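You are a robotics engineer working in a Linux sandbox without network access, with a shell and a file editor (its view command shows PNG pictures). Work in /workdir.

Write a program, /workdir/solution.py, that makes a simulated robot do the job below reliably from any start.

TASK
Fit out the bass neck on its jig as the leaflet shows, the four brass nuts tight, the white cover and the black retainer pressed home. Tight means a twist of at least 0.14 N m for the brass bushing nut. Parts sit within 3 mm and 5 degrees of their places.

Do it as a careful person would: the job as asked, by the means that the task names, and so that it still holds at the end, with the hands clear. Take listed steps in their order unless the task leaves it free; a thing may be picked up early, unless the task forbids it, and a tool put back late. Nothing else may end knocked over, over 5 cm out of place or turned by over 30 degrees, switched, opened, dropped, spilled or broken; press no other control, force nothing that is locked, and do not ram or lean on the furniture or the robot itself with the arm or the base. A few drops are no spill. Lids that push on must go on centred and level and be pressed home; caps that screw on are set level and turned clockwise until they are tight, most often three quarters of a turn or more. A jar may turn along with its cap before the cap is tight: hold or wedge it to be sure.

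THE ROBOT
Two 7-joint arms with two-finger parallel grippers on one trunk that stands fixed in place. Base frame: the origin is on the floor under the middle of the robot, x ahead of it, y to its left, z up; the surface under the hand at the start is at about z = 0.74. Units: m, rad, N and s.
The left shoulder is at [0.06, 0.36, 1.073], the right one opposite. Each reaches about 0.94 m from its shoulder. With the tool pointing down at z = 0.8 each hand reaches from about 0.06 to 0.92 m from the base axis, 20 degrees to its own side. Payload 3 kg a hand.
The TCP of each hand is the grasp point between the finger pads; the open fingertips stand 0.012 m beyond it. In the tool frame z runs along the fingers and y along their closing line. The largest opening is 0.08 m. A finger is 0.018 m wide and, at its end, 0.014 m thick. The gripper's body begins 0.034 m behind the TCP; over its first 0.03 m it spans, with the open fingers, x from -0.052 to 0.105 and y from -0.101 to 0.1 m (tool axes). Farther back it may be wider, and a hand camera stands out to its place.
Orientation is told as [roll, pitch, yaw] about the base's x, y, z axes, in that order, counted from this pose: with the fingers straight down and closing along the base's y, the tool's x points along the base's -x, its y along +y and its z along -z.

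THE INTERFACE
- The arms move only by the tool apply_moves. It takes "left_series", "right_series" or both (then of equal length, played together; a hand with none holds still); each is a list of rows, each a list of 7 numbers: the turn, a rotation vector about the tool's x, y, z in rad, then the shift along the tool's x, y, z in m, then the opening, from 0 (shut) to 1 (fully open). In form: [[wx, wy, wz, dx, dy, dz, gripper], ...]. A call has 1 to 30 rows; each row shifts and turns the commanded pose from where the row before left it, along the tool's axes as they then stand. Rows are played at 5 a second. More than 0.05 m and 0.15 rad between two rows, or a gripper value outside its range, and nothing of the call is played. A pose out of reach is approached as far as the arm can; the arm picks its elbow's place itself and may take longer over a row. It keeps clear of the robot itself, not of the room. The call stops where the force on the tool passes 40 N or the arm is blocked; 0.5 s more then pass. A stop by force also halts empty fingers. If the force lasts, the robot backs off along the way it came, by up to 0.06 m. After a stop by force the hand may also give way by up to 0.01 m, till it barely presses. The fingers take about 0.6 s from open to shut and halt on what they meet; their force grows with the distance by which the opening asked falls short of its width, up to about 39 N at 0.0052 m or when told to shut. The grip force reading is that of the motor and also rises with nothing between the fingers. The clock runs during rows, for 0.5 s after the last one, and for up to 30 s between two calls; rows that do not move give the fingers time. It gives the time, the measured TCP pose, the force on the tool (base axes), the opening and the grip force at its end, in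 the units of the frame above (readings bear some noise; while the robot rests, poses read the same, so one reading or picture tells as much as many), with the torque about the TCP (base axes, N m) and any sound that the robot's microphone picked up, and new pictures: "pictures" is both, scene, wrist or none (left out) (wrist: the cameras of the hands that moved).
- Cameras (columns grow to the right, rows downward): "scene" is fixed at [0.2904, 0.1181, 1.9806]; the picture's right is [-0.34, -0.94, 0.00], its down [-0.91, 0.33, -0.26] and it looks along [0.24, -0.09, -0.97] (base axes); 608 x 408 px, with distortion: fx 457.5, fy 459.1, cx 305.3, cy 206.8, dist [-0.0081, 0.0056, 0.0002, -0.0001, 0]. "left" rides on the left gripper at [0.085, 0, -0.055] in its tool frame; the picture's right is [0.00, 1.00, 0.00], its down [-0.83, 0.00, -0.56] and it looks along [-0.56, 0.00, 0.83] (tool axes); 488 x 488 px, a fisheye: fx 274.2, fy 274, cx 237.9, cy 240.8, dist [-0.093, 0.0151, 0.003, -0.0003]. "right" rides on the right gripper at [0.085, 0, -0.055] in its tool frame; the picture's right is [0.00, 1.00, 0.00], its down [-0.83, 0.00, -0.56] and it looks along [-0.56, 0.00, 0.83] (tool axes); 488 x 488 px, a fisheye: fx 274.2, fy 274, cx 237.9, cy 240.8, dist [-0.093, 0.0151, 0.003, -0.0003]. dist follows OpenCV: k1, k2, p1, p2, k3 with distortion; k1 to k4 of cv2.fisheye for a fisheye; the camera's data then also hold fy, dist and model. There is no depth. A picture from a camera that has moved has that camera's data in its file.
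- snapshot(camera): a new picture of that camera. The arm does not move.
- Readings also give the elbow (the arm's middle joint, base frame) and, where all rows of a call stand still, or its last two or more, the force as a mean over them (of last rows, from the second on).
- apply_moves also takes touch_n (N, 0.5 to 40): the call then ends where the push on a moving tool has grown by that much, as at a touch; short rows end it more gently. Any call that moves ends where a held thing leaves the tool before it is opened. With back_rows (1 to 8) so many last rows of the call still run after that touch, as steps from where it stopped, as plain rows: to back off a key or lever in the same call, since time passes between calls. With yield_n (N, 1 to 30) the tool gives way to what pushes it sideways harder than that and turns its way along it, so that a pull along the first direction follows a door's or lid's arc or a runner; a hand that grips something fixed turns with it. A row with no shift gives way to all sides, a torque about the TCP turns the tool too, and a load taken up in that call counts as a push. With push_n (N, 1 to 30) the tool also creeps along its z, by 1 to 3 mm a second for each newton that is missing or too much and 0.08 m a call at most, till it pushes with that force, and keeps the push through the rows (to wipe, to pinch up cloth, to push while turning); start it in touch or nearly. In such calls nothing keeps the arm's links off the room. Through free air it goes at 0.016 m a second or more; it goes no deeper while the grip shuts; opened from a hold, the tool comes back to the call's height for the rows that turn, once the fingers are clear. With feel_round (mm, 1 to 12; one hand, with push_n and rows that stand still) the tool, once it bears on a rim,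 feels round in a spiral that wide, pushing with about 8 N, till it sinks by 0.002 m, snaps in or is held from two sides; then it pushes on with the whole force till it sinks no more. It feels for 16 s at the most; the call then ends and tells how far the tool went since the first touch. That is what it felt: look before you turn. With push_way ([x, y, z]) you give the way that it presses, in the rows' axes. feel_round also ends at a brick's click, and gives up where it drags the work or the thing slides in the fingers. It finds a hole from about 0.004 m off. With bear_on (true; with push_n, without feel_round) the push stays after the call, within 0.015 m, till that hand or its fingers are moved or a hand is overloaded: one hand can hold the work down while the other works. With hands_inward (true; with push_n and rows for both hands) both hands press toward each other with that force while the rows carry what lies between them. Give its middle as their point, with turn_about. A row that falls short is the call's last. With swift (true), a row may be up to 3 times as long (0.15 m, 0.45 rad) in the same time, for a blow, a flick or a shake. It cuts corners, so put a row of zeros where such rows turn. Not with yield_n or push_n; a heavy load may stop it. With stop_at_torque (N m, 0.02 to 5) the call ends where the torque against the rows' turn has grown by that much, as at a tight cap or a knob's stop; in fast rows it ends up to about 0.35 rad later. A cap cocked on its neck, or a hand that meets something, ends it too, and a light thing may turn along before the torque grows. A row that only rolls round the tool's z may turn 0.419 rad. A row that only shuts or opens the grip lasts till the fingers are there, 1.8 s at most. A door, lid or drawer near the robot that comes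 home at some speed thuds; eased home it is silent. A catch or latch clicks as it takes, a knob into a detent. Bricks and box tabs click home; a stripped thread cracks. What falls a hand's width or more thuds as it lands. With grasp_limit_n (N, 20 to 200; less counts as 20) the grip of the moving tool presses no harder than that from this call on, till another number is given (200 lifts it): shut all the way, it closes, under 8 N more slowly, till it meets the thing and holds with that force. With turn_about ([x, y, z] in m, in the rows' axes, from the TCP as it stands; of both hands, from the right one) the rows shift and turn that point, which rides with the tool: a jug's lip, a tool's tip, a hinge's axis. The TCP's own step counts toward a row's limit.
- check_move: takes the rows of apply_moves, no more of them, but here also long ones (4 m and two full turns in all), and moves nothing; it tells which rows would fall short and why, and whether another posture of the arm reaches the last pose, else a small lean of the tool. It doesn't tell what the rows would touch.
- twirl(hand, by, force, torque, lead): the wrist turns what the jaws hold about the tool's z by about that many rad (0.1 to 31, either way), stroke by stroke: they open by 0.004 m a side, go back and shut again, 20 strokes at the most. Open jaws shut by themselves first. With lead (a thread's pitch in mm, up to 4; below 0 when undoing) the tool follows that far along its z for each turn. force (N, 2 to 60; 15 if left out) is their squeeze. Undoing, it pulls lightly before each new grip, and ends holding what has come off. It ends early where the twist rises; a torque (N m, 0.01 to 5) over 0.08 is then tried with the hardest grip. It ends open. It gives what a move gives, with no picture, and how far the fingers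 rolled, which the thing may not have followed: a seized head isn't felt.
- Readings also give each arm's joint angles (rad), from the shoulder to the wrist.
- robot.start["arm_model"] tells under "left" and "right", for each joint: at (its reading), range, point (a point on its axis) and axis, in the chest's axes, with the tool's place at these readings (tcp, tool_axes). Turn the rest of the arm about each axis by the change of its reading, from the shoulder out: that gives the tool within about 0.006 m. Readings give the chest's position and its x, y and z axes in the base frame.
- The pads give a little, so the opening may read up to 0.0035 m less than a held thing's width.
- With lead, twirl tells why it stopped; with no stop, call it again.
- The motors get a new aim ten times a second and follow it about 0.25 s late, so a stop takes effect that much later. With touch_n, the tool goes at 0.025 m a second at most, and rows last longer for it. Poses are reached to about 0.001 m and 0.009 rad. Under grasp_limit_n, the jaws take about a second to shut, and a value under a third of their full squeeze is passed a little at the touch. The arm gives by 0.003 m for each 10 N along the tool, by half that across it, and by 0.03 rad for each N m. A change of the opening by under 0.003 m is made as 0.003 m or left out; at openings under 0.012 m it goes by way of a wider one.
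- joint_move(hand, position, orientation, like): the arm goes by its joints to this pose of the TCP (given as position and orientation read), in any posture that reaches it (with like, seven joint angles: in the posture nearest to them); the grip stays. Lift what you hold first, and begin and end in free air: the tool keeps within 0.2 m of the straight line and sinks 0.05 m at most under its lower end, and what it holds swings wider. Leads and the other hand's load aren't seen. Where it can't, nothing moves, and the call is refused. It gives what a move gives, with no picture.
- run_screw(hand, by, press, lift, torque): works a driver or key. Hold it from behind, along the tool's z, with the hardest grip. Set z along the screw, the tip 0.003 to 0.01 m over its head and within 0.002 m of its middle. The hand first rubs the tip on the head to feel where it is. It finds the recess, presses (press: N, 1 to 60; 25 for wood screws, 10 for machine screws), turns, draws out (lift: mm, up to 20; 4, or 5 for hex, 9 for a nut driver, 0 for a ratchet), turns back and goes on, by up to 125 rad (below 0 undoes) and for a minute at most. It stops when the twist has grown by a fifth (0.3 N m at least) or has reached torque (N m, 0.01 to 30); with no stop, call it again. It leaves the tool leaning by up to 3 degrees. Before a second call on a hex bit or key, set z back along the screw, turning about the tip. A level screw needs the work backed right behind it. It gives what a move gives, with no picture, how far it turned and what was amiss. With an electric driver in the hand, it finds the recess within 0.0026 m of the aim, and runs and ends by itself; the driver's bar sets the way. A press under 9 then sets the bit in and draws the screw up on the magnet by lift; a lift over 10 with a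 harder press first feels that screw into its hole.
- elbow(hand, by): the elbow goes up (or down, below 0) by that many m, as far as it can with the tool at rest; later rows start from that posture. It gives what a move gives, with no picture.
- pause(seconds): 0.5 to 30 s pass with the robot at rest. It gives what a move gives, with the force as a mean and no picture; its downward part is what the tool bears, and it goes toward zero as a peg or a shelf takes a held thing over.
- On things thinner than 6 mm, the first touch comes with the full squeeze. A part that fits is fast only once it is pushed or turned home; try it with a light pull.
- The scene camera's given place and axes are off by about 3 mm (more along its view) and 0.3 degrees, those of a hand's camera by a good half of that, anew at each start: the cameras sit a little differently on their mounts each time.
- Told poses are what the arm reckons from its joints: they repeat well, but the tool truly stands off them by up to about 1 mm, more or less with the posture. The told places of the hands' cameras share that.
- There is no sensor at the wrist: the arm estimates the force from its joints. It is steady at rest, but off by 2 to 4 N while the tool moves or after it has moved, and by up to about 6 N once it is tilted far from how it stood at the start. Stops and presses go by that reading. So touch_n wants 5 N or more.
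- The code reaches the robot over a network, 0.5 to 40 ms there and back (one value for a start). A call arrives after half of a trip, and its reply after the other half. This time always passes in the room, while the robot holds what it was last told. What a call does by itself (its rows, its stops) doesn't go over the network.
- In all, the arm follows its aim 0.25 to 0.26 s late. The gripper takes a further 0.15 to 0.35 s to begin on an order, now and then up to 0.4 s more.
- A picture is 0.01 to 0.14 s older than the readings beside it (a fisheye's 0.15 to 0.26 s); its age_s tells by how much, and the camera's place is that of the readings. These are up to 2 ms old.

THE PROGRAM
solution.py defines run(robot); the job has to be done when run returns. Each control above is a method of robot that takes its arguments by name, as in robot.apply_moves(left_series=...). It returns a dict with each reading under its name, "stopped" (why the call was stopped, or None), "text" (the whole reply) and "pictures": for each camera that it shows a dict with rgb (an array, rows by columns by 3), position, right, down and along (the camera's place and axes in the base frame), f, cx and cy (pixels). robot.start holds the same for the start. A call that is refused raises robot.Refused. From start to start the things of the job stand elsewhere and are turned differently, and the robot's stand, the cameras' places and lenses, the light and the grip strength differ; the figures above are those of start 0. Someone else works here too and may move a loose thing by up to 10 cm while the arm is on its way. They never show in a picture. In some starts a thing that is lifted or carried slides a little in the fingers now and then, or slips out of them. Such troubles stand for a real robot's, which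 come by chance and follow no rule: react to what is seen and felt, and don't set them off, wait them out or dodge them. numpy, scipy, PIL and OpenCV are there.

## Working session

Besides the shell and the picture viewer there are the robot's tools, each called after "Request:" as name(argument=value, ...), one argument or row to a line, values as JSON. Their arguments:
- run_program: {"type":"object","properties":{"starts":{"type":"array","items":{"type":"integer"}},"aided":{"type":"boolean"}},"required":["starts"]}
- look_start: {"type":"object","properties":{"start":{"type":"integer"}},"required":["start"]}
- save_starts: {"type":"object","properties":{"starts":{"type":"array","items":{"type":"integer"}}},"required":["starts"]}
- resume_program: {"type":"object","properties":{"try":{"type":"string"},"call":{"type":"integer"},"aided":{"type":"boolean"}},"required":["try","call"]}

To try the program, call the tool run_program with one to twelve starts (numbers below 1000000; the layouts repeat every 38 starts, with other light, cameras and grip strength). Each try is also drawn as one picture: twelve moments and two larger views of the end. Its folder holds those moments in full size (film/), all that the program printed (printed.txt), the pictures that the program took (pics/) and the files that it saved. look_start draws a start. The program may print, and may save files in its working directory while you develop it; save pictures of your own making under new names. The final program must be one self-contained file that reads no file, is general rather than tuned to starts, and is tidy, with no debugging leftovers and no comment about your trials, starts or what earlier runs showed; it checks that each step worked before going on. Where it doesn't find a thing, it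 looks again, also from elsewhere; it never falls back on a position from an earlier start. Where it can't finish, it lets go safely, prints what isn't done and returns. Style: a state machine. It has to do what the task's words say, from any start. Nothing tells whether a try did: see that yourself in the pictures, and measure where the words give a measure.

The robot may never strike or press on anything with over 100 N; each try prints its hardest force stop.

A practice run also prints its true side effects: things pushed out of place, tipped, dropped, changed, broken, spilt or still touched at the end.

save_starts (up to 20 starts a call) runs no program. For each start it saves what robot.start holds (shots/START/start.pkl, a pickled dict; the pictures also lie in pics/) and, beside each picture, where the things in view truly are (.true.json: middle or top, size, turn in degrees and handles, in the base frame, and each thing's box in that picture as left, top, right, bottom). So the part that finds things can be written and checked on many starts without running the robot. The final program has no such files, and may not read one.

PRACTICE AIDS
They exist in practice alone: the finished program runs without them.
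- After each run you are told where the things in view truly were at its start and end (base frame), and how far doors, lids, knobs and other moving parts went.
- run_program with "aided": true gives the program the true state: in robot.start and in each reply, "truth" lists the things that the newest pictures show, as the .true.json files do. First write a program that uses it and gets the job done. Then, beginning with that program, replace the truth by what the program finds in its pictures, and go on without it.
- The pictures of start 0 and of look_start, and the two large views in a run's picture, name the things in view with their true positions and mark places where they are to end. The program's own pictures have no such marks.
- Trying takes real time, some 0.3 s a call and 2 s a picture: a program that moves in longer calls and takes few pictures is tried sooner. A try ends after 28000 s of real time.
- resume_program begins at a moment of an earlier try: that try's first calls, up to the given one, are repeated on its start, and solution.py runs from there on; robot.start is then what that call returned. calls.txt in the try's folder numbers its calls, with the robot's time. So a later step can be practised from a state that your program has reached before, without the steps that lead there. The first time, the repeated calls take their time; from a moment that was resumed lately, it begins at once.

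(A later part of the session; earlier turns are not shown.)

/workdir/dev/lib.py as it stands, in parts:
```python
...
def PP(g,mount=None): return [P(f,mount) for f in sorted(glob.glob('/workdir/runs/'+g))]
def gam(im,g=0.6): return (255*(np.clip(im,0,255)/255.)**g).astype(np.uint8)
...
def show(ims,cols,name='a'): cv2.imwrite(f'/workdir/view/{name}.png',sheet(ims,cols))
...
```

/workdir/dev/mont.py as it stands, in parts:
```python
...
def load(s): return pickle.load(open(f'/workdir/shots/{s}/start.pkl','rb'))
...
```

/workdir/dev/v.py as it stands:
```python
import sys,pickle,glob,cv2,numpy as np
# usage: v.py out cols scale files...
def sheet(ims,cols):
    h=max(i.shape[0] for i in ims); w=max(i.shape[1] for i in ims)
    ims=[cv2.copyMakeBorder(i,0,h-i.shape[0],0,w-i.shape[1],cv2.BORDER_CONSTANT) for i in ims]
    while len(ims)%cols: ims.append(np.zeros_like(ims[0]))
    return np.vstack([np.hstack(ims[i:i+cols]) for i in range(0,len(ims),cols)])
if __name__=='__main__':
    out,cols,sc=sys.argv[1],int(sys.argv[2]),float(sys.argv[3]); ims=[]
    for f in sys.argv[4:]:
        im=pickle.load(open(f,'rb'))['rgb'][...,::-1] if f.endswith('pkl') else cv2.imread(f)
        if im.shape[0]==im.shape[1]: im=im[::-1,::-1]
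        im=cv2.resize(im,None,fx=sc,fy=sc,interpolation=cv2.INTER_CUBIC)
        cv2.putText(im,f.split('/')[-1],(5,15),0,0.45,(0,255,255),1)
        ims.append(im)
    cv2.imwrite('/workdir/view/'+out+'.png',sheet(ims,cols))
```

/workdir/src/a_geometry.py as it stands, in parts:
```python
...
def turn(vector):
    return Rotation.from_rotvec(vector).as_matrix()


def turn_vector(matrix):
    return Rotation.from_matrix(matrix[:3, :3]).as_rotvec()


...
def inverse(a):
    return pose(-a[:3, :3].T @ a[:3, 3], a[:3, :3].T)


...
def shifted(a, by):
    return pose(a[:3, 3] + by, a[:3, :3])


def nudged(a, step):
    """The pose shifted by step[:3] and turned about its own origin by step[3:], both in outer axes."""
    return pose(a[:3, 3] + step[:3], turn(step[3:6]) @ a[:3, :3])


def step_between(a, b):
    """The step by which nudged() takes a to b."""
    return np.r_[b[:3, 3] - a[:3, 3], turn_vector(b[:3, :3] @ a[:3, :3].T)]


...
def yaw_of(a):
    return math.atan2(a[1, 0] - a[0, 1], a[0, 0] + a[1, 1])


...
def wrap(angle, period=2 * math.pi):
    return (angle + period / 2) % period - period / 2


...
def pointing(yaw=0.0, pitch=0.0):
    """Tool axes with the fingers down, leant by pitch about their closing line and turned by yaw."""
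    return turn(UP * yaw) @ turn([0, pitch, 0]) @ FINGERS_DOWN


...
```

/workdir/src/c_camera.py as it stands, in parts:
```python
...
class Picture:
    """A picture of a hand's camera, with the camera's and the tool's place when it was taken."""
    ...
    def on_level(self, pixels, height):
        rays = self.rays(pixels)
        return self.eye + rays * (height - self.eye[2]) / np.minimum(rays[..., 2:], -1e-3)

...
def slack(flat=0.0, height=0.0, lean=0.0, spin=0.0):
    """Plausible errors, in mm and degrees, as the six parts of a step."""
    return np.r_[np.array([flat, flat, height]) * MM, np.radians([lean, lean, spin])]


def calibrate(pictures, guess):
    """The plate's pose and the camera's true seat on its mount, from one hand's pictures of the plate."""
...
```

```bash
cd /workdir && cat > src/d_hand.py <<'E'


# ---------------------------------------------------------------- the robot

class Trouble(Exception):
    """A step did not work out."""


class Rig:
    """The robot with its two hands and its newest readings."""

    def __init__(self, robot):
        self.robot, self.reading = robot, robot.start
        self.left, self.right = Hand(self, "left"), Hand(self, "right")
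        self.hands = (self.right, self.left)

    def call(self, control, **options):
        self.reading = getattr(self.robot, control)(**options)
        return self.reading

    def play(self, series, **options):
        """Plays each hand's rows; tells whether they ran to their end."""
        length = max(len(rows) for rows in series.values())
        for first in range(0, length, 30):
            parts = {hand.side + "_series": (rows + [hand.still(rows[-1][6])] * length)[first:min(first + 30, length)]
                     for hand, rows in series.items()}
            if self.call("apply_moves", pictures="none", **parts, **options)["stopped"]:
                return False
        return True

    def go(self, targets, speed=0.24, **options):
        """Moves the hands to their targets together; tells whether they got there without a stop."""
        count = max(hand.rows_needed(hand.aim, target, speed) for hand, target in targets.items())
        arrived = self.play({hand: hand.rows(hand.aim, target, count) for hand, target in targets.items()}, **options)
        for hand, target in targets.items():
            far, turned = gap(hand.pose, target)
            hand.aim = target if arrived and far < 6 * MM and turned < 0.05 else hand.pose
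        return arrived


class Hand:
    """One arm with its gripper and camera. aim is the pose that it was last told to take."""

    def __init__(self, rig, side):
        self.rig, self.side, self.sign = rig, side, 1 if side == "left" else -1
        self.shoulder = np.array([0.06, 0.36 * self.sign, 1.073])
        self.aim, self.opening, self.mount = self.pose, self.width, np.eye(4)

    def read(self, name):
        return self.rig.reading[f"{self.side}_{name}"]

    @property
    def pose(self):
        return pose(self.read("position"), Rotation.from_euler("xyz", self.read("orientation")).as_matrix() @ FINGERS_DOWN)

    @property
    def width(self):
        return self.read("width")

    def bearing(self, place):
        return math.atan2(place[1] - self.shoulder[1], place[0] - self.shoulder[0])

    def wrist(self, tool):
        """How far the last joint stands from the middle of its range at this pose."""
        return wrap(yaw_of(tool[:3, :3] @ FINGERS_DOWN) - self.bearing(tool[:3, 3]) + self.sign * math.pi / 4)

    def swing(self, start, end):
        """The turn from one pose to the other: about the vertical, the way that the wrist allows, and the rest."""
        yaw = self.wrist(end) - self.wrist(start) + self.bearing(end[:3, 3]) - self.bearing(start[:3, 3])
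        return yaw, turn_vector(start[:3, :3].T @ turn(-UP * yaw) @ end[:3, :3])

    def rows_needed(self, start, end, speed):
        yaw, rest = self.swing(start, end)
        return max(1, math.ceil(gap(start, end)[0] * 5 / speed), math.ceil((abs(yaw) + np.linalg.norm(rest)) / 0.145))

    def still(self, grip=None):
        return [0.0] * 6 + [float(np.clip(self.opening / 0.08, 0, 1)) if grip is None else grip]

    def rows(self, start, end, count):
        yaw, rest = self.swing(start, end)
        poses = [pose(start[:3, 3] + share * (end - start)[:3, 3], turn(UP * yaw * share) @ start[:3, :3] @ turn(rest * share))
                 for share in np.linspace(0, 1, count + 1)]
        steps = [inverse(a) @ b for a, b in zip(poses, poses[1:])]
        return [turn_vector(step).tolist() + step[:3, 3].tolist() + self.still()[6:] for step in steps]

    def go(self, target, speed=0.24, **options):
        return self.rig.go({self: target}, speed, **options)

    def set_opening(self, width, **options):
        self.opening = width
        self.rig.play({self: [self.still()]}, **options)

    def look(self):
        self.rig.call("pause", seconds=0.5)
        shot = self.rig.robot.snapshot(camera=self.side)["pictures"][self.side]
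        return Picture(shot, self.pose, self.width, self.mount)


def camera_on(spot, distance, yaw=0.0, pitch=0.0):
    """The tool's pose at which its camera looks straight at the spot."""
    axes = pointing(yaw, pitch)
    return pose(spot - axes @ (np.array([0.085, 0, -0.055]) + distance * np.array([-0.562, 0, 0.827])), axes)
E
cat > dev/harness.py <<'E'


# ================= dev harness =================
import pickle, os, sys, time, io, traceback, json
class Proxy:
    def __init__(s, robot, n=0):
        s._r = robot; s.start = robot.start; s.n = n; s.truth = robot.start.get('truth'); s.verbose = False; s.t = robot.start.get('t', 0)
    def __getattr__(s, name):
        f = getattr(s._r, name)
        def call(**k):
            r = f(**k); s.n += 1
            if r.get('truth'): s.truth = r['truth']
            s.t = r.get('t', s.t)
            with open('log.txt', 'a') as o:
                kk = {a: (b if not a.endswith('series') else f'{len(b)} rows sum {np.sum(b, 0)[:6].round(4).tolist()} g={b[-1][6]:.3f}') for a, b in k.items() if a != 'pictures'}
                side = 'left' if ('left_series' in k or k.get('hand') == 'left') else 'right'
                extra = ' '.join(f"{x}={r[side + '_' + x]}" for x in ('position', 'orientation', 'force', 'torque', 'width', 'grasp_force') if side + '_' + x in r)
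                notes = ' | '.join(l for l in r['text'].split('\n') if not l.startswith(('left_', 'right_', 'chest', 't:', 'truth')) and 'joints allow' not in l)
                o.write(f"{s.n} t={s.t} {name} {kk} -> stop={r.get('stopped')} {extra} :: {notes[:400]}\n")
            return r
        return call
_look = Hand.look
def _saving_look(self, *a, **k):
    p = _look(self, *a, **k); d = dict(p.__dict__); d['rgb'] = p.rgb.astype(np.uint8)
    d = {x: y for x, y in d.items() if x in ('rgb', 'focal', 'centre', 'bend', 'told', 'place', 'tool', 'width')}
    d['truth'] = self.rig.robot.truth
    pickle.dump(d, open(f'p{self.rig.robot.n:04d}_{self.side}.pkl', 'wb')); p.n = self.rig.robot.n
    return p
Hand.look = _saving_look
def fmt(T): return f"{(T[:3,3]*1e3).round(2).tolist()} {np.degrees(turn_vector(T)).round(2).tolist()}"
def mmdeg(s): return f"{(s[:3]*1e3).round(2).tolist()} {np.degrees(s[3:]).round(2).tolist()}"
_G = globals()
class _P(pickle.Pickler):
    def persistent_id(s, o):
        if isinstance(o, Proxy): return ('robot', None)
        if isinstance(o, type) and _G.get(o.__name__) is o and o.__module__ == _G['__name__']: return ('g', o.__name__)
        if type(o).__module__ == _G['__name__'] and type(o).__name__ in ('Shape', 'Kind'):
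            for k, v in _G.items():
                if v is o and k.isupper(): return ('g', k)
def save_state(obj, robot, tag=''):
    with open(f'state_{robot.n:04d}_{tag}.pkl', 'wb') as f: _P(f).dump((robot.n, obj))
def load_state(path, robot):
    class U(pickle.Unpickler):
        def persistent_load(s, p): return robot if p[0] == 'robot' else _G[p[1]]
    n, obj = U(open(path, 'rb')).load(); robot.n = n
    return obj
def true_pose(t):
    c = np.array(t['centre']); y = math.radians(t['yaw']); n = t['name']
    if n == 'machine head': T = pose(c, yaw=y + math.pi / 2) @ pose([-.023, 0, -.027])
    elif n == 'bass neck': T = pose(c, yaw=y) @ pose([.2935, 0, .001])
    else: T = pose(c, yaw=y) @ pose([0, 0, -{'headstock washer': .00075, 'bone string nut': .0056, 'brass bushing nut': .004, 'truss rod cover': .005, 'round string retainer': .01}[n]])
    return T
E
cat > dev/build.sh <<'E'
#!/bin/bash
# build.sh [dev files...] -> solution.py
cd /workdir; cat src/*.py > solution.py
if [ $# -gt 0 ]; then cat dev/harness.py >> solution.py; for f in "$@"; do cat dev/$f >> solution.py; done; fi
python3 -m py_compile solution.py && wc -l solution.py
E
chmod +x dev/build.sh
cat > dev/x0.py <<'E'
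def rough_plate(p):
    im=p.rgb+10; im/=np.median(im[100:300,100:380].reshape(-1,3),0)
    m=(np.log(im[...,1]/im[...,0])>0.2)&(np.log(im[...,1]/im[...,2])>0.08)
    m=cv2.morphologyEx(m.astype(np.uint8),cv2.MORPH_OPEN,np.ones((2,2)))
    v,u=np.nonzero(m); Q=p.on_level(np.c_[u,v],PLATE_TOP); G=np.median(Q,0); Q=Q[np.linalg.norm(Q-G,axis=1)<.085]
    c,_,_=cv2.minAreaRect(Q[:,:2].astype(np.float32)*1000)
    return pose([c[0]/1000,c[1]/1000,PLATE_TOP],yaw=-math.pi/2)
def settle(h,T,tol=0.35e-3,atol=0.004,n=5):
    for i in range(n):
        e=step_between(h.pose,T)
        if np.linalg.norm(e[:3])<tol and np.linalg.norm(e[3:])<atol: break
        h.go(nudged(h.aim,e*0.7))
    print('  settle',i,mmdeg(step_between(T,h.pose)))
def calib(h,G):
    V=[]
    for yaw,pitch,d in ((0,.3,.17),(-h.sign*1.57,0.2,.15),(-h.sign*2.6,0.0,.17),(h.sign*1.2,.2,.15),(0,-0.1,.15)):
        ok=h.go(camera_on(G[:3,3],d,yaw,pitch)); V.append(h.look()); print('  seat',fmt(inverse(V[-1].tool)@V[-1].told),ok)
        if len(V)==1: G=rough_plate(V[0])
    G,h.mount=calibrate(V,G); print(h.side,'plate',fmt(G),'mount',fmt(h.mount))
    return G
def things(robot,name): return [true_pose(t) for t in robot.all if t['name']==name]
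def best_yaw(h,place,yaws):
    return min(yaws,key=lambda y:abs(h.wrist(pose(place,pointing(y)))))
E
cat > dev/x1.py <<'E'
def run(robot):
    robot=Proxy(robot); rig=Rig(robot); R,L=rig.right,rig.left
    rig.go({L:pose([.45,.5,1.10],pointing(0,.15)),R:pose([.5,-.2,1.1],pointing(0,.15))})
    G=rough_plate(R.look()); robot.all=robot.truth; print(len(robot.all))
    print(robot.check_move(right_series=R.rows(R.aim,pose([.95,-.3,.76],pointing(0,0)),3))['text'])
    print(robot.check_move(right_series=R.rows(R.aim,pose([.65,-.3,.76],pointing(0,0)),3)))
    G=calib(R,G)
    for M,(px,py) in zip(things(robot,'machine head'),POSTS):
        goal=G@pose([px*MM,py*MM,-.005],yaw=math.copysign(math.pi/2,py))
        dy=wrap(yaw_of(goal)-yaw_of(M))
        def cost(y): return max(abs(R.wrist(pose(M[:3,3],pointing(y)))),abs(R.wrist(pose(goal[:3,3],pointing(y+dy)))))
        y=min((yaw_of(M)+k*math.pi/2 for k in range(4)),key=cost)
        R.opening=.04
        R.go(pose([*R.aim[:2,3],.88],pointing(yaw_of(R.aim[:3,:3]@FINGERS_DOWN))))
        R.go(pose([*M[:2,3],.88],pointing(y))); R.go(pose([*M[:2,3],.83],pointing(y)))
        f=fit(MACHINE_HEAD,M,[R.look()],slack(3,0,0,4)); print('MH',mmdeg(step_between(M,f.place)),f[1:3],'rel yaw',round(math.degrees(wrap(y-yaw_of(M))))); M=f.place
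        T=pose(M[:3,3]+UP*.029,pointing(y)); R.go(T,.1); settle(R,T)
        R.set_opening(0); held=inverse(R.pose)@M; print('  w',R.width,R.read('grasp_force'))
        R.go(shifted(R.aim,UP*.09))
        p=R.look(); f=fit(MACHINE_HEAD,p.tool@held,[p],slack(1.5,1,1,3)); print('  in hand',mmdeg(step_between(held,inverse(p.tool)@f.place)),f[1:3])
        R.go(shifted(goal@inverse(held),UP*.075)); R.go(shifted(goal@inverse(held),UP*.012),.1)
        p=R.look(); f=fit(MACHINE_HEAD,p.tool@held,[p],slack(1.5,1,1,3)); print('  in hand',mmdeg(step_between(held,inverse(p.tool)@f.place)),f[1:3]); held=inverse(p.tool)@f.place
        g=fit(PLATE,G,[p],slack(1,1,0,.3),(3,2,1.5),[(MACHINE_HEAD,f.place)]); print('  plate',mmdeg(step_between(G,g.place)),g[1:3])
        T=shifted(goal@inverse(held),UP*.008); R.go(T); settle(R,T)
        ok=R.go(shifted(R.aim,-UP*.013),.02,touch_n=7); print('  down',ok,mmdeg(step_between(goal,R.pose@held)),R.read('force'))
        R.set_opening(.024); R.go(shifted(R.aim,UP*.06),.12)
        f=fit(MACHINE_HEAD,goal,[R.look()],slack(2,0,0,4),blockers=[(PLATE,G)]); print('  placed',mmdeg(step_between(goal,f.place)),f[1:3])
    R.go(pose([.5,-.35,1.0],pointing(0,0)))
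    print('left plate',mmdeg(step_between(G,calib(L,G))) if 0 else '')
    save_state((rig,G,robot.all),robot,'mh')
E
dev/build.sh x0.py x1.py
```

```text
570 solution.py
```

Request:
run_program(
  starts=[5,7],
  aided=true,
)

```text
start 5: the program crashed; ended at 32 s after 21 calls; force stops 0; side effects: none; picture: runs/007_start5/film.png
truly, at the start (base frame, m): machine head middle [0.322, -0.201, 0.767], turned -168.0 degrees; machine head middle [0.339, -0.314, 0.767], turned -174.0 degrees; machine head middle [0.418, -0.264, 0.767], turned -33.0 degrees; machine head middle [0.376, -0.17, 0.767], turned -173.0 degrees; bass neck middle [0.385, 0.314, 0.753], turned -93.0 degrees; headstock washer middle [0.525, -0.077, 0.757], turned -90.0 degrees; headstock washer middle [0.525, -0.129, 0.757], turned -90.0 degrees; headstock washer middle [0.525, -0.181, 0.757], turned -90.0 degrees; headstock washer middle [0.525, -0.233, 0.757], turned -90.0 degrees; bone string nut middle [0.616, -0.047, 0.754], turned -71.0 degrees; brass bushing nut middle [0.48, 0.152, 0.744], turned -113.0 degrees; brass bushing nut middle [0.458, -0.127, 0.744], turned 162.0 degrees; brass bushing nut middle [0.505, -0.383, 0.744], turned 30.0 degrees; brass bushing nut middle [0.657, -0.302, 0.744], turned -6.0 degrees; truss rod cover middle [0.538, -0.02, 0.745], turned 26.0 degrees; round string retainer middle [0.446, -0.197, 0.75], turned -77.0 degrees
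truly, at the end (base frame, m): machine head middle [0.322, -0.201, 0.767], turned -168.0 degrees; machine head middle [0.339, -0.314, 0.767], turned -174.0 degrees; machine head middle [0.418, -0.264, 0.767], turned -33.0 degrees; machine head middle [0.376, -0.17, 0.767], turned -173.0 degrees; bass neck middle [0.385, 0.314, 0.753], turned -93.0 degrees; headstock washer middle [0.525, -0.077, 0.757], turned -90.0 degrees; headstock washer middle [0.525, -0.129, 0.757], turned -90.0 degrees; headstock washer middle [0.525, -0.181, 0.757], turned -90.0 degrees; headstock washer middle [0.525, -0.233, 0.757], turned -90.0 degrees; bone string nut middle [0.616, -0.047, 0.754], turned -71.0 degrees; brass bushing nut middle [0.48, 0.152, 0.744], turned -113.0 degrees; brass bushing nut middle [0.458, -0.127, 0.744], turned 162.0 degrees; brass bushing nut middle [0.505, -0.383, 0.744], turned 30.0 degrees; brass bushing nut middle [0.657, -0.302, 0.744], turned -6.0 degrees; truss rod cover middle [0.538, -0.02, 0.745], turned 26.0 degrees; round string retainer middle [0.446, -0.197, 0.75], turned -77.0 degrees
0.757], 'size': [0.023, 0.023, 0.002], 'yaw': -90.0, 'tilt': 0, 'foot_top_z': [0.756, 0.758]}, {'name': 'headstock washer', 'centre': [0.525, -0.233, 0.757], 'size': [0.023, 0.023, 0.002], 'yaw': -90.0, 'tilt': 0, 'foot_top_z': [0.756, 0.758]}, {'name': 'bone string nut', 'centre': [0.616, -0.047, 0.754], 'size': [0.005, 0.04, 0.012], 'yaw': -71.0, 'tilt': 0, 'foot_top_z': [0.748, 0.759]}, {'name': 'brass bushing nut', 'centre': [0.48, 0.152, 0.744], 'size': [0.019, 0.022, 0.008], 'yaw': -113.0, 'tilt': 0, 'foot_top_z': [0.74, 0.748]}, {'name': 'brass bushing nut', 'centre': [0.458, -0.127, 0.744], 'size': [0.019, 0.022, 0.008], 'yaw': 162.0, 'tilt': 0, 'foot_top_z':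 [0.74, 0.748]}, {'name': 'brass bushing nut', 'centre': [0.505, -0.383, 0.744], 'size': [0.019, 0.022, 0.008], 'yaw': 30.0, 'tilt': 0, 'foot_top_z': [0.74, 0.748]}, {'name': 'brass bushing nut', 'centre': [0.657, -0.302, 0.744], 'size': [0.019, 0.022, 0.008], 'yaw': -6.0, 'tilt': 0, 'foot_top_z': [0.74, 0.748]}, {'name': 'truss rod cover', 'centre': [0.538, -0.02, 0.745], 'size': [0.04, 0.021, 0.01], 'yaw': 26.0, 'tilt': 0, 'foot_top_z': [0.74, 0.75]}, {'name': 'round string retainer', 'centre': [0.446, -0.197, 0.75], 'size': [0.019, 0.019, 0.02], 'yaw': -77.0, 'tilt': 0, 'foot_top_z': [0.74, 0.76]}], 'pictures': {}}
  seat [84.41, 0.0, -54.38] [-26.76, -26.85, 87.0] True
  return _methods._mean(a, axis=axis, dtype=dtype,
  ret = um.true_divide(
  seat [84.82, -0.59, -54.16] [-26.77, -26.82, 87.06] True
  seat [85.98, -0.38, -53.87] [-26.82, -26.69, 87.03] True
  seat [84.39, 0.5, -54.09] [-26.86, -26.79, 87.0] True
  seat [84.6, -0.2, -53.58] [-26.86, -26.9, 87.05] True
Traceback (most recent call last):
  File "solution.py", line 547, in run
    G=calib(R,G)
  File "solution.py", line 536, in calib
    G,h.mount=calibrate(V,G); print(h.side,'plate',fmt(G),'mount',fmt(h.mount))
    ^^^^^^^^^
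TypeError: cannot unpack non-iterable NoneType object

start 7: the program crashed; ended at 32 s after 21 calls; force stops 0; side effects: none; picture: runs/007_start7/film.png
truly, at the start (base frame, m): machine head middle [0.455, -0.222, 0.767], turned 21.0 degrees; machine head middle [0.392, -0.187, 0.767], turned 174.0 degrees; machine head middle [0.391, -0.36, 0.767], turned 26.0 degrees; machine head middle [0.48, -0.367, 0.767], turned -118.0 degrees; bass neck middle [0.46, 0.326, 0.753], turned -96.0 degrees; headstock washer middle [0.58, -0.193, 0.757], turned -85.0 degrees; headstock washer middle [0.585, -0.245, 0.757], turned -85.0 degrees; headstock washer middle [0.589, -0.297, 0.757], turned -85.0 degrees; headstock washer middle [0.593, -0.349, 0.757], turned -85.0 degrees; bone string nut middle [0.818, -0.229, 0.746], turned 142.0 degrees; brass bushing nut middle [0.516, -0.146, 0.744], turned 110.0 degrees; brass bushing nut middle [0.464, -0.088, 0.744], turned -147.0 degrees; brass bushing nut middle [0.438, -0.292, 0.744], turned -27.0 degrees; brass bushing nut middle [0.611, -0.473, 0.744], turned 171.0 degrees; truss rod cover middle [0.535, -0.091, 0.745], turned -73.0 degrees; round string retainer middle [0.525, -0.446, 0.75], turned -63.0 degrees
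truly, at the end (base frame, m): machine head middle [0.455, -0.222, 0.767], turned 21.0 degrees; machine head middle [0.392, -0.187, 0.767], turned 174.0 degrees; machine head middle [0.391, -0.36, 0.767], turned 26.0 degrees; machine head middle [0.48, -0.367, 0.767], turned -118.0 degrees; bass neck middle [0.46, 0.326, 0.753], turned -96.0 degrees; headstock washer middle [0.58, -0.193, 0.757], turned -85.0 degrees; headstock washer middle [0.585, -0.245, 0.757], turned -85.0 degrees; headstock washer middle [0.589, -0.297, 0.757], turned -85.0 degrees; headstock washer middle [0.593, -0.349, 0.757], turned -85.0 degrees; bone string nut middle [0.818, -0.229, 0.746], turned 142.0 degrees; brass bushing nut middle [0.516, -0.146, 0.744], turned 110.0 degrees; brass bushing nut middle [0.464, -0.088, 0.744], turned -147.0 degrees; brass bushing nut middle [0.438, -0.292, 0.744], turned -27.0 degrees; brass bushing nut middle [0.611, -0.473, 0.744], turned 171.0 degrees; truss rod cover middle [0.535, -0.091, 0.745], turned -73.0 degrees; round string retainer middle [0.525, -0.446, 0.75], turned -63.0 degrees
 'size': [0.023, 0.023, 0.002], 'yaw': -85.0, 'tilt': 0, 'foot_top_z': [0.756, 0.758]}, {'name': 'headstock washer', 'centre': [0.593, -0.349, 0.757], 'size': [0.023, 0.023, 0.002], 'yaw': -85.0, 'tilt': 0, 'foot_top_z': [0.756, 0.758]}, {'name': 'bone string nut', 'centre': [0.818, -0.229, 0.746], 'size': [0.005, 0.04, 0.012], 'yaw': 142.0, 'tilt': 0, 'foot_top_z': [0.74, 0.751]}, {'name': 'brass bushing nut', 'centre': [0.516, -0.146, 0.744], 'size': [0.019, 0.022, 0.008], 'yaw': 110.0, 'tilt': 0, 'foot_top_z': [0.74, 0.748]}, {'name': 'brass bushing nut', 'centre': [0.464, -0.088, 0.744], 'size': [0.019, 0.022, 0.008], 'yaw': -147.0, 'tilt': 0, 'foot_top_z':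 [0.74, 0.748]}, {'name': 'brass bushing nut', 'centre': [0.438, -0.292, 0.744], 'size': [0.019, 0.022, 0.008], 'yaw': -27.0, 'tilt': 0, 'foot_top_z': [0.74, 0.748]}, {'name': 'brass bushing nut', 'centre': [0.611, -0.473, 0.744], 'size': [0.019, 0.022, 0.008], 'yaw': 171.0, 'tilt': 0, 'foot_top_z': [0.74, 0.748]}, {'name': 'truss rod cover', 'centre': [0.535, -0.091, 0.745], 'size': [0.04, 0.021, 0.01], 'yaw': -73.0, 'tilt': 0, 'foot_top_z': [0.74, 0.75]}, {'name': 'round string retainer', 'centre': [0.525, -0.446, 0.75], 'size': [0.019, 0.019, 0.02], 'yaw': -63.0, 'tilt': 0, 'foot_top_z': [0.74, 0.76]}], 'pictures': {}}
  seat [85.26, -0.16, -54.33] [-26.83, -26.75, 87.19] True
  return _methods._mean(a, axis=axis, dtype=dtype,
  ret = um.true_divide(
  seat [85.45, 0.42, -54.5] [-26.84, -26.89, 87.12] True
  seat [85.1, 0.26, -54.23] [-26.79, -26.94, 87.07] True
  seat [84.82, -0.76, -54.09] [-26.8, -26.69, 87.15] True
  seat [85.68, -0.2, -54.11] [-26.92, -26.8, 87.16] True
Traceback (most recent call last):
  File "solution.py", line 547, in run
    G=calib(R,G)
  File "solution.py", line 536, in calib
    G,h.mount=calibrate(V,G); print(h.side,'plate',fmt(G),'mount',fmt(h.mount))
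    ^^^^^^^^^
TypeError: cannot unpack non-iterable NoneType object
```

```bash
cd /workdir && head -c 2500 runs/007_start5/printed.txt; cut -c1-420 runs/007_start5/log.txt | head -8; cd dev; python3 - <<'E'
from lib import *
V=PP('007_start5/p*.pkl')+PP('007_start7/p*.pkl')
show([gam(v.rgb[::-1,::-1,::-1],.8)[::2,::2] for v in V],6)
E
```

```text
16
right hand would fall short: row 3 (row 3: the arm is stretched; short by 0.12 m and 0.017 rad; no clear posture reaches the last pose from here)
{'stopped': None, 'text': 'every row is in reach', 'every row is in reach': '', 'truth': [{'name': 'machine head', 'centre': [0.322, -0.201, 0.767], 'size': [0.029, 0.07, 0.054], 'yaw': -168.0, 'tilt': 0, 'foot_top_z': [0.74, 0.794]}, {'name': 'machine head', 'centre': [0.339, -0.314, 0.767], 'size': [0.029, 0.07, 0.054], 'yaw': -174.0, 'tilt': 0, 'foot_top_z': [0.74, 0.794]}, {'name': 'machine head', 'centre': [0.418, -0.264, 0.767], 'size': [0.029, 0.07, 0.054], 'yaw': -33.0, 'tilt': 0, 'foot_top_z': [0.74, 0.794]}, {'name': 'machine head', 'centre': [0.376, -0.17, 0.767], 'size': [0.029, 0.07, 0.054], 'yaw': -173.0, 'tilt': 0, 'foot_top_z': [0.74, 0.794]}, {'name': 'bass neck', 'centre': [0.385, 0.314, 0.753], 'size': [0.747, 0.083, 0.026], 'yaw': -93.0, 'tilt': 0, 'foot_top_z': [0.74, 0.766]}, {'name': 'headstock washer', 'centre': [0.525, -0.077, 0.757], 'size': [0.023, 0.023, 0.002], 'yaw': -90.0, 'tilt': 0, 'foot_top_z': [0.756, 0.758]}, {'name': 'headstock washer', 'centre': [0.525, -0.129, 0.757], 'size': [0.023, 0.023, 0.002], 'yaw': -90.0, 'tilt': 0, 'foot_top_z': [0.756, 0.758]}, {'name': 'headstock washer', 'centre': [0.525, -0.181, 0.757], 'size': [0.023, 0.023, 0.002], 'yaw': -90.0, 'tilt': 0, 'foot_top_z': [0.756, 0.758]}, {'name': 'headstock washer', 'centre': [0.525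, -0.233, 0.757], 'size': [0.023, 0.023, 0.002], 'yaw': -90.0, 'tilt': 0, 'foot_top_z': [0.756, 0.758]}, {'name': 'bone string nut', 'centre': [0.616, -0.047, 0.754], 'size': [0.005, 0.04, 0.012], 'yaw': -71.0, 'tilt': 0, 'foot_top_z': [0.748, 0.759]}, {'name': 'brass bushing nut', 'centre': [0.48, 0.152, 0.744], 'size': [0.019, 0.022, 0.008], 'yaw': -113.0, 'tilt': 0, 'foot_top_z': [0.74, 0.748]}, {'name': 'brass bushing nut', 'centre': [0.458, -0.127, 0.744], 'size': [0.019, 0.022, 0.008], 'yaw': 162.0, 'tilt': 0, 'foot_top_z': [0.74, 0.748]}, {'name': 'brass bushing nut', 'centre': [0.505, -0.383, 0.744], 'size': [0.019, 0.022, 0.008], 'yaw': 30.0, 'tilt': 0, 'foot_top_z': [0.74, 0.748]}, {'name': 'brass bushing nut', 'centre': [0.657, -0.302, 0.744], 'size': [0.019, 0.022, 0.008], 'yaw': -6.0, 'tilt': 0, 'foot_top_z': [0.74, 0.748]}, {'name': 'truss rod cover', 'centre': [0.538, -0.02, 0.745], 'size': [0.04, 0.021, 0.01], 'yaw': 26.0, 'tilt': 0, 'foot_top_z': [0.74, 0.75]}, {'name': 'round string retainer', 'centre': [0.446, -01 t=2.4 apply_moves {'left_series': '9 rows sum [-0.002, 0.15, -0.0001, 0.2082, 0.3235, -0.0043] g=0.999', 'right_series': '9 rows sum [-0.0, 0.15, 0.0, 0.0156, 0.2476, -0.0259] g=0.999'} -> stop=None position=[0.4486, 0.499, 1.1003] orientation=[-0.003, 0.15, 0.002] force=[1.6, -1.3, 0.0] torque=[0.18, 0.06, 0.11] width=0.0799 grasp_force=0.1 :: 
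2 t=3.4 pause {'seconds': 0.5} -> stop=None position=[0.4998, -0.1999, 1.1] orientation=[0.002, 0.147, 0.003] force=[-1.3, -0.7, -0.8] torque=[0.1, -0.11, 0.05] width=0.0799 grasp_force=0.2 :: 
3 t=3.4 snapshot {'camera': 'right'} -> stop=None  :: taken
4 t=3.4 check_move {'right_series': '3 rows sum [0.0, -0.15, -0.0, -0.4813, -0.1, 0.2931] g=0.999'} -> stop=None  :: right hand would fall short: row 3 (row 3: the arm is stretched; short by 0.12 m and 0.017 rad; no clear posture reaches the last pose from here)
5 t=3.4 check_move {'right_series': '3 rows sum [0.0, -0.15, -0.0, -0.183, -0.1, 0.3231] g=0.999'} -> stop=None  :: every row is in reach
6 t=5.7 apply_moves {'right_series': '8 rows sum [0.0, 0.15, -0.0, -0.1319, 0.2752, 0.2177] g=0.999'} -> stop=None position=[0.5828, 0.0749, 0.8592] orientation=[-0.004, 0.298, 0.0] force=[-1.4, -0.8, -1.1] torque=[0.16, -0.11, -0.13] width=0.0799 grasp_force=0.0 :: 
7 t=6.7 pause {'seconds': 0.5} -> stop=None position=[0.5828, 0.0746, 0.8587] orientation=[0.0, 0.297, 0.0] force=[-2.1, -0.6, -0.9] torque=[0.14, -0.21, -0.12] width=0.0799 grasp_force=0.0 :: 
8 t=6.7 snapshot {'camera': 'right'} -> stop=None  :: taken
```

View /workdir/view/a.png

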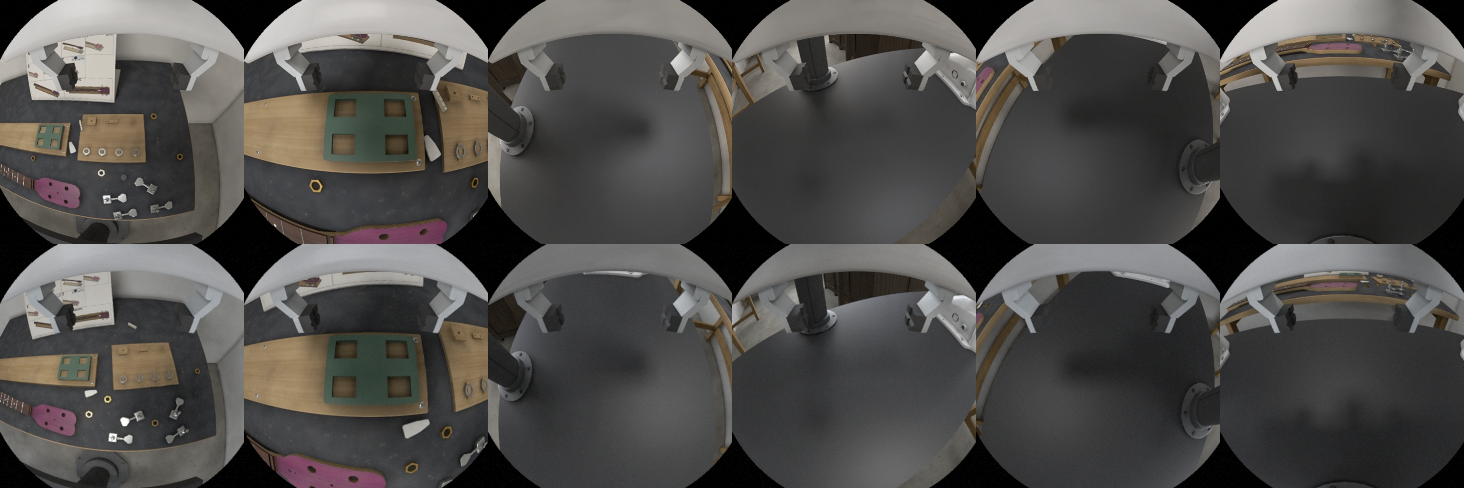

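```bash
cd /workdir && python3 - <<'E'
s=open('dev/x0.py').read()
s=s.replace("""def rough_plate(p):
    im=p.rgb+10; im/=np.median(im[100:300,100:380].reshape(-1,3),0)""","""TINT={}
def rough_plate(p,side='right'):
    im=p.rgb+10; im/=TINT.setdefault(side,np.median(im[100:300,100:380].reshape(-1,3),0))""").replace("G=rough_plate(V[0])","G=rough_plate(V[0],h.side)").replace("; print('  seat',fmt(inverse(V[-1].tool)@V[-1].told),ok)","")
open('dev/x0.py','w').write(s)
s=open('dev/x1.py').read()
s='\n'.join(l for l in s.split('\n') if 'check_move' not in l and 'left plate' not in l)
open('dev/x1.py','w').write(s)
E
dev/build.sh x0.py x1.py
```

```text
568 solution.py
```

Request:
run_program(
  starts=[5,7],
  aided=true,
)

```text
start 5: the program ran to its end; ended at 146 s after 138 calls; force stops 0; side effects: none; picture: runs/008_start5/film.png
truly, at the start (base frame, m): machine head middle [0.322, -0.201, 0.767], turned -168.0 degrees; machine head middle [0.339, -0.314, 0.767], turned -174.0 degrees; machine head middle [0.418, -0.264, 0.767], turned -33.0 degrees; machine head middle [0.376, -0.17, 0.767], turned -173.0 degrees; bass neck middle [0.385, 0.314, 0.753], turned -93.0 degrees; headstock washer middle [0.525, -0.077, 0.757], turned -90.0 degrees; headstock washer middle [0.525, -0.129, 0.757], turned -90.0 degrees; headstock washer middle [0.525, -0.181, 0.757], turned -90.0 degrees; headstock washer middle [0.525, -0.233, 0.757], turned -90.0 degrees; bone string nut middle [0.616, -0.047, 0.754], turned -71.0 degrees; brass bushing nut middle [0.48, 0.152, 0.744], turned -113.0 degrees; brass bushing nut middle [0.458, -0.127, 0.744], turned 162.0 degrees; brass bushing nut middle [0.505, -0.383, 0.744], turned 30.0 degrees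; brass bushing nut middle [0.657, -0.302, 0.744], turned -6.0 degrees; truss rod cover middle [0.538, -0.02, 0.745], turned 26.0 degrees; round string retainer middle [0.446, -0.197, 0.75], turned -77.0 degrees
truly, at the end (base frame, m): machine head middle [0.611, 0.036, 0.799], turned -90.0 degrees; machine head middle [0.518, 0.04, 0.797], turned 89.0 degrees; machine head middle [0.417, -0.322, 0.767], turned -32.0 degrees; machine head middle [0.518, 0.105, 0.797], turned 90.0 degrees; bass neck middle [0.385, 0.314, 0.753], turned -93.0 degrees; headstock washer middle [0.525, -0.077, 0.757], turned -90.0 degrees; headstock washer middle [0.525, -0.129, 0.757], turned -90.0 degrees; headstock washer middle [0.525, -0.181, 0.757], turned -90.0 degrees; headstock washer middle [0.525, -0.233, 0.757], turned -90.0 degrees; bone string nut middle [0.616, -0.047, 0.754], turned -71.0 degrees; brass bushing nut middle [0.48, 0.152, 0.744], turned -113.0 degrees; brass bushing nut middle [0.458, -0.127, 0.744], turned 162.0 degrees; brass bushing nut middle [0.505, -0.383, 0.744], turned 30.0 degrees; brass bushing nut middle [0.657, -0.302, 0.744], turned -6.0 degrees; truss rod cover middle [0.538, -0.02, 0.745], turned 26.0 degrees; round string retainer middle [0.446, -0.197, 0.75], turned -77.0 degrees
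16
right plate [566.12, 72.45, 774.0] [0.0, 0.0, -89.91] mount [-0.75, -0.2, 0.22] [-0.1, -0.02, -0.05]
MH [-0.5, -0.54, -0.0] [0.0, -0.0, 1.61] (0.5731827636890687, 329) rel yaw 90
  settle 4 [-1.12, 0.44, 0.1] [0.05, -0.22, 0.2]
  w 0.0132 26.8
  in hand [-0.5, -0.25, 0.13] [0.36, -1.2, 0.46] (0.5011531084151455, 213)
  in hand [0.88, -0.67, -0.57] [-0.3, 0.41, 0.56] (0.5561052808569457, 229)
  plate [0.01, -0.13, 0.08] [-0.0, 0.0, 0.13] (0.7562469004111841, 191)
  settle 4 [-0.22, -0.14, -0.73] [-0.35, 0.14, -0.32]
  down False [0.71, -0.06, 7.17] [-0.23, 0.14, -0.32] [-0.4, -0.5, 0.7]
  placed [-0.2, 0.05, 0.0] [0.0, -0.0, 2.09] (0.4629580670738979, 319)
MH [1.13, -0.87, -0.0] [-0.0, 0.0, 0.4] (0.479130168053977, 317) rel yaw -180
  settle 4 [-0.13, -0.11, 0.4] [-0.11, -0.01, 0.31]
  w 0.0132 27.6
  in hand [-0.81, -0.46, -0.05] [-0.76, -0.95, 0.65] (0.5231691764261013, 237)
  in hand [-1.98, -0.99, 1.09] [1.05, -0.1, 1.4] (0.49517873933576056, 244)
  plate [-0.15, 0.0, -0.36] [-0.0, 0.0, 0.12] (0.8096826084439968, 233)
  settle 4 [0.08, -0.2, 0.1] [-0.13, -0.32, 0.1]
  down False [0.15, -0.16, 4.31] [-0.13, -0.32, 0.1] [-1.8, -2.1, 1.2]
  placed [-0.09, 0.32, -0.0] [0.0, -0.0, -0.79] (0.4854916903624053, 318)
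MH [0.34, -0.27, 0.0] [0.0, -0.0, 0.92] (0.07711599245120448, 269) rel yaw 0
  settle 4 [-0.51, 0.46, 0.2] [-0.19, 0.12, 0.01]
  w 0.0 19.6
  in hand [-0.28, -0.54, -0.03] [0.0, 0.04, -0.59] (0.1167223857484819, 60)
  in hand [-1.29, -0.16, -0.43] [-0.04, 0.16, -0.02] (0.34157813260975645, 55)
  plate [0.01, -0.12, -0.36] [-0.0, 0.0, 0.04] (0.5461761348523403, 344)
  settle 4 [-0.62, 0.74, -0.17] [-0.07, 0.21, -0.48]
  down True [-0.54, 0.29, -4.77] [-0.07, 0.21, -0.48] [-1.3, -0.1, 1.4]
  placed [0.34, 0.03, 0.0] [-0.0, -0.0, 0.74] (0.15760530441448609, 253)
MH [0.71, -0.19, 0.0] [-0.0, 0.0, 0.5] (0.5147488050358541, 317) rel yaw -180
  settle 4 [0.1, -0.04, 0.1] [0.0, 0.0, 0.12]
  w 0.0132 26.9
  in hand [-0.39, -0.27, 0.38] [-0.68, -0.93, 0.02] (0.48081176305682904, 230)
  in hand [-0.96, 0.12, 0.56] [-0.26, 0.3, 0.54] (0.46091254378424423, 220)
  plate [0.02, -0.08, -0.42] [0.0, -0.0, -0.03] (0.5212242175997918, 231)
  settle 4 [-0.3, -0.05, 0.04] [-0.26, 0.01, 0.44]
  down False [-0.31, 0.09, 0.34] [-0.14, 0.01, 0.45] [-0.4, -1.3, 1.8]
  placed [0.51, 0.19, 0.0] [0.0, 0.0, 0.77] (0.5609677754113525, 303)

start 7: the program ran to its end; ended at 148 s after 139 calls; force stops 0; side effects: none; picture: runs/008_start7/film.png
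truly, at the start (base frame, m): machine head middle [0.455, -0.222, 0.767], turned 21.0 degrees; machine head middle [0.392, -0.187, 0.767], turned 174.0 degrees; machine head middle [0.391, -0.36, 0.767], turned 26.0 degrees; machine head middle [0.48, -0.367, 0.767], turned -118.0 degrees; bass neck middle [0.46, 0.326, 0.753], turned -96.0 degrees; headstock washer middle [0.58, -0.193, 0.757], turned -85.0 degrees; headstock washer middle [0.585, -0.245, 0.757], turned -85.0 degrees; headstock washer middle [0.589, -0.297, 0.757], turned -85.0 degrees; headstock washer middle [0.593, -0.349, 0.757], turned -85.0 degrees; bone string nut middle [0.818, -0.229, 0.746], turned 142.0 degrees; brass bushing nut middle [0.516, -0.146, 0.744], turned 110.0 degrees; brass bushing nut middle [0.464, -0.088, 0.744], turned -147.0 degrees; brass bushing nut middle [0.438, -0.292, 0.744], turned -27.0 degrees; brass bushing nut middle [0.611, -0.473, 0.744], turned 171.0 degrees; truss rod cover middle [0.535, -0.091, 0.745], turned -73.0 degrees; round string retainer middle [0.525, -0.446, 0.75], turned -63.0 degrees
truly, at the end (base frame, m): machine head middle [0.657, -0.06, 0.805], turned -90.0 degrees; machine head middle [0.569, -0.06, 0.797], turned 90.0 degrees; machine head middle [0.657, 0.005, 0.805], turned -91.0 degrees; machine head middle [0.568, 0.005, 0.797], turned 90.0 degrees; bass neck middle [0.46, 0.326, 0.753], turned -96.0 degrees; headstock washer middle [0.58, -0.193, 0.757], turned -85.0 degrees; headstock washer middle [0.585, -0.245, 0.757], turned -85.0 degrees; headstock washer middle [0.589, -0.297, 0.757], turned -85.0 degrees; headstock washer middle [0.593, -0.349, 0.757], turned -85.0 degrees; bone string nut middle [0.818, -0.229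, 0.746], turned 142.0 degrees; brass bushing nut middle [0.516, -0.146, 0.744], turned 110.0 degrees; brass bushing nut middle [0.464, -0.088, 0.744], turned -147.0 degrees; brass bushing nut middle [0.438, -0.292, 0.744], turned -27.0 degrees; brass bushing nut middle [0.611, -0.473, 0.744], turned 171.0 degrees; truss rod cover middle [0.535, -0.091, 0.745], turned -73.0 degrees; round string retainer middle [0.525, -0.446, 0.75], turned -63.0 degrees
16
right plate [614.06, -26.59, 774.0] [0.0, 0.0, -89.96] mount [-0.38, -0.85, 5.68] [-0.09, 0.02, -0.05]
MH [-0.63, -0.21, 0.0] [0.0, 0.0, 0.45] (0.4950337365799767, 269) rel yaw 0
  settle 4 [-0.01, 0.98, 0.6] [-0.24, 0.15, 0.38]
  w 0.0131 43.6
  in hand [1.03, 0.17, -0.78] [0.03, 0.38, -0.19] (0.5811193623838744, 129)
  in hand [2.02, -0.27, -1.09] [-0.54, 0.49, 0.21] (0.5890229702199805, 112)
  plate [0.05, 0.04, -0.13] [-0.0, 0.0, -0.0] (0.7747562578660758, 332)
  settle 4 [0.13, -0.22, 0.47] [0.31, -0.08, -0.36]
  down False [0.47, 0.14, 7.77] [0.31, -0.08, -0.24] [0.3, 0.4, -0.5]
  placed [-0.43, -0.13, -0.0] [0.0, -0.0, 0.62] (0.28280426975530176, 249)
MH [-0.69, -0.56, -0.0] [-0.0, 0.0, -0.05] (0.4727595708697646, 318) rel yaw -180
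  settle 4 [0.08, -0.02, 0.6] [-0.08, 0.3, 0.11]
  w 0.0131 43.7
  in hand [-0.25, -0.29, -0.32] [1.38, -0.57, 0.64] (0.514035355472951, 242)
  in hand [0.48, 0.43, 0.35] [-0.8, 0.38, -1.2] (0.48512420597960004, 232)
  plate [0.1, -0.14, 0.06] [0.0, -0.0, 0.03] (0.8143421545756031, 229)
  settle 4 [0.36, 0.5, -0.26] [0.05, -0.3, 0.09]
  down False [-0.28, 0.72, 5.04] [0.05, -0.3, 0.09] [-0.2, 0.9, -1.0]
  placed [0.23, -0.11, -0.0] [0.0, -0.0, 0.59] (0.4784850091099258, 318)
MH [-0.45, -0.66, 0.0] [0.0, 0.0, -0.24] (0.5283459177673858, 269) rel yaw 0
  settle 4 [0.27, 0.13, -0.6] [0.13, 0.25, 0.02]
  w 0.0131 44.0
  in hand [0.81, 0.87, -0.45] [-0.58, 0.64, 0.24] (0.5643439747451773, 123)
  in hand [1.48, 0.06, -0.97] [-0.08, 0.13, -0.24] (0.6277589081279503, 107)
  plate [0.23, 0.22, 0.12] [-0.0, 0.0, 0.02] (0.5076158178257159, 338)
  settle 4 [-0.3, 0.1, -0.33] [-0.09, 0.36, 0.0]
  down False [0.1, 0.27, 7.87] [0.14, 0.01, 0.0] [0.1, -0.1, -0.2]
  placed [-0.07, 0.55, 0.0] [0.0, -0.0, 0.28] (0.33483216928881265, 250)
MH [-1.46, 0.63, 0.0] [-0.0, -0.0, 0.44] (0.49763197002252235, 269) rel yaw 0
  settle 4 [0.57, 0.17, -0.1] [-0.03, -0.31, -0.02]
  w 0.0131 44.0
  in hand [0.2, 0.53, -0.31] [-0.25, -0.12, -0.72] (0.5158534822595757, 113)
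  in hand [-0.82, -0.02, 0.27] [1.41, -0.69, -0.28] (0.3919981435049644, 114)
  plate [0.04, -0.34, 0.07] [-0.0, -0.0, 0.13] (0.47625697092023733, 336)
  settle 4 [-0.17, -0.42, 0.33] [-0.08, 0.4, 0.25]
  down False [0.53, 0.2, 0.83] [0.04, 0.4, 0.25] [0.5, 0.8, 1.3]
  placed [-0.57, -0.34, 0.0] [0.0, 0.0, 0.12] (0.42085284316829197, 261)
```

```bash
cd /workdir && grep -n touch_n runs/008_start7/log.txt | cut -c1-520; ls runs/008_start7/; cd dev; python3 - <<'E'
from lib import *
V=PP('008_start7/p*.pkl'); W=PP('008_start5/p*.pkl')
show([gam(v.rgb[::-1,::-1,::-1],.8) for v in (V[-1],V[-2],V[-5],W[-1],W[-2],W[8])],3)
E
```

```text
44:44 t=53.2 apply_moves {'right_series': '4 rows sum [0.0, 0.0, 0.0, 0.0, 0.0, 0.013] g=0.000', 'touch_n': 7} -> stop=stopped in row 2 (right hand): the force on the tool changed by as much as was asked; the commanded pose now lies on the row's line, as far along as the tool got position=[0.6409, -0.0591, 0.8052] orientation=[-0.002, -0.007, -0.003] force=[0.3, 0.4, -0.5] torque=[-0.13, 0.14, -0.16] width=0.0131 grasp_force=44.5 :: stopped in row 2 (right hand): the force on the tool changed by as much as was aske
74:74 t=80.9 apply_moves {'right_series': '4 rows sum [0.0, 0.0, 0.0, 0.0001, 0.0002, 0.013] g=0.000', 'touch_n': 7} -> stop=stopped in row 3 (right hand): the force on the tool changed by as much as was asked; the commanded pose now lies on the row's line, as far along as the tool got position=[0.59, -0.0584, 0.8038] orientation=[-0.017, -0.009, -0.016] force=[-0.2, 0.9, -1.0] torque=[-0.2, 0.25, -0.17] width=0.0131 grasp_force=44.0 :: stopped in row 3 (right hand): the force on the tool changed by as much as was 
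104:104 t=109.9 apply_moves {'right_series': '4 rows sum [0.0, 0.0, 0.0, 0.0001, 0.0, 0.013] g=0.000', 'touch_n': 7} -> stop=stopped in row 3 (right hand): the force on the tool changed by as much as was asked; the commanded pose now lies on the row's line, as far along as the tool got position=[0.6396, 0.0059, 0.8043] orientation=[-0.003, 0.0, 0.0] force=[0.1, -0.1, -0.2] torque=[0.04, 0.15, -0.25] width=0.0131 grasp_force=44.2 :: stopped in row 3 (right hand): the force on the tool changed by as much as was asked
134:134 t=140.2 apply_moves {'right_series': '4 rows sum [0.0, 0.0, 0.0, -0.0, -0.0003, 0.013] g=0.000', 'touch_n': 7} -> stop=stopped in row 4 (right hand): the force on the tool changed by as much as was asked; the commanded pose now lies on the row's line, as far along as the tool got position=[0.5909, 0.0064, 0.799] orientation=[0.026, 0.0, 3.134] force=[0.5, 0.8, 1.3] torque=[-0.15, 0.27, 0.0] width=0.0131 grasp_force=43.6 :: stopped in row 4 (right hand): the force on the tool changed by as much as was asked;
calls.txt
film
film.png
log.txt
p0003_right.pkl
p0006_right.pkl
p0009_right.pkl
p0012_right.pkl
p0015_right.pkl
p0018_right.pkl
p0023_right.pkl
p0033_right.pkl
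p0037_right.pkl
p0048_right.pkl
p0053_right.pkl
p0063_right.pkl
p0067_right.pkl
p0078_right.pkl
p0083_right.pkl
p0093_right.pkl
p0097_right.pkl
p0108_right.pkl
p0113_right.pkl
p0123_right.pkl
p0127_right.pkl
p0138_right.pkl
pics
printed.txt
solution.py
state_0139_mh.pkl
```

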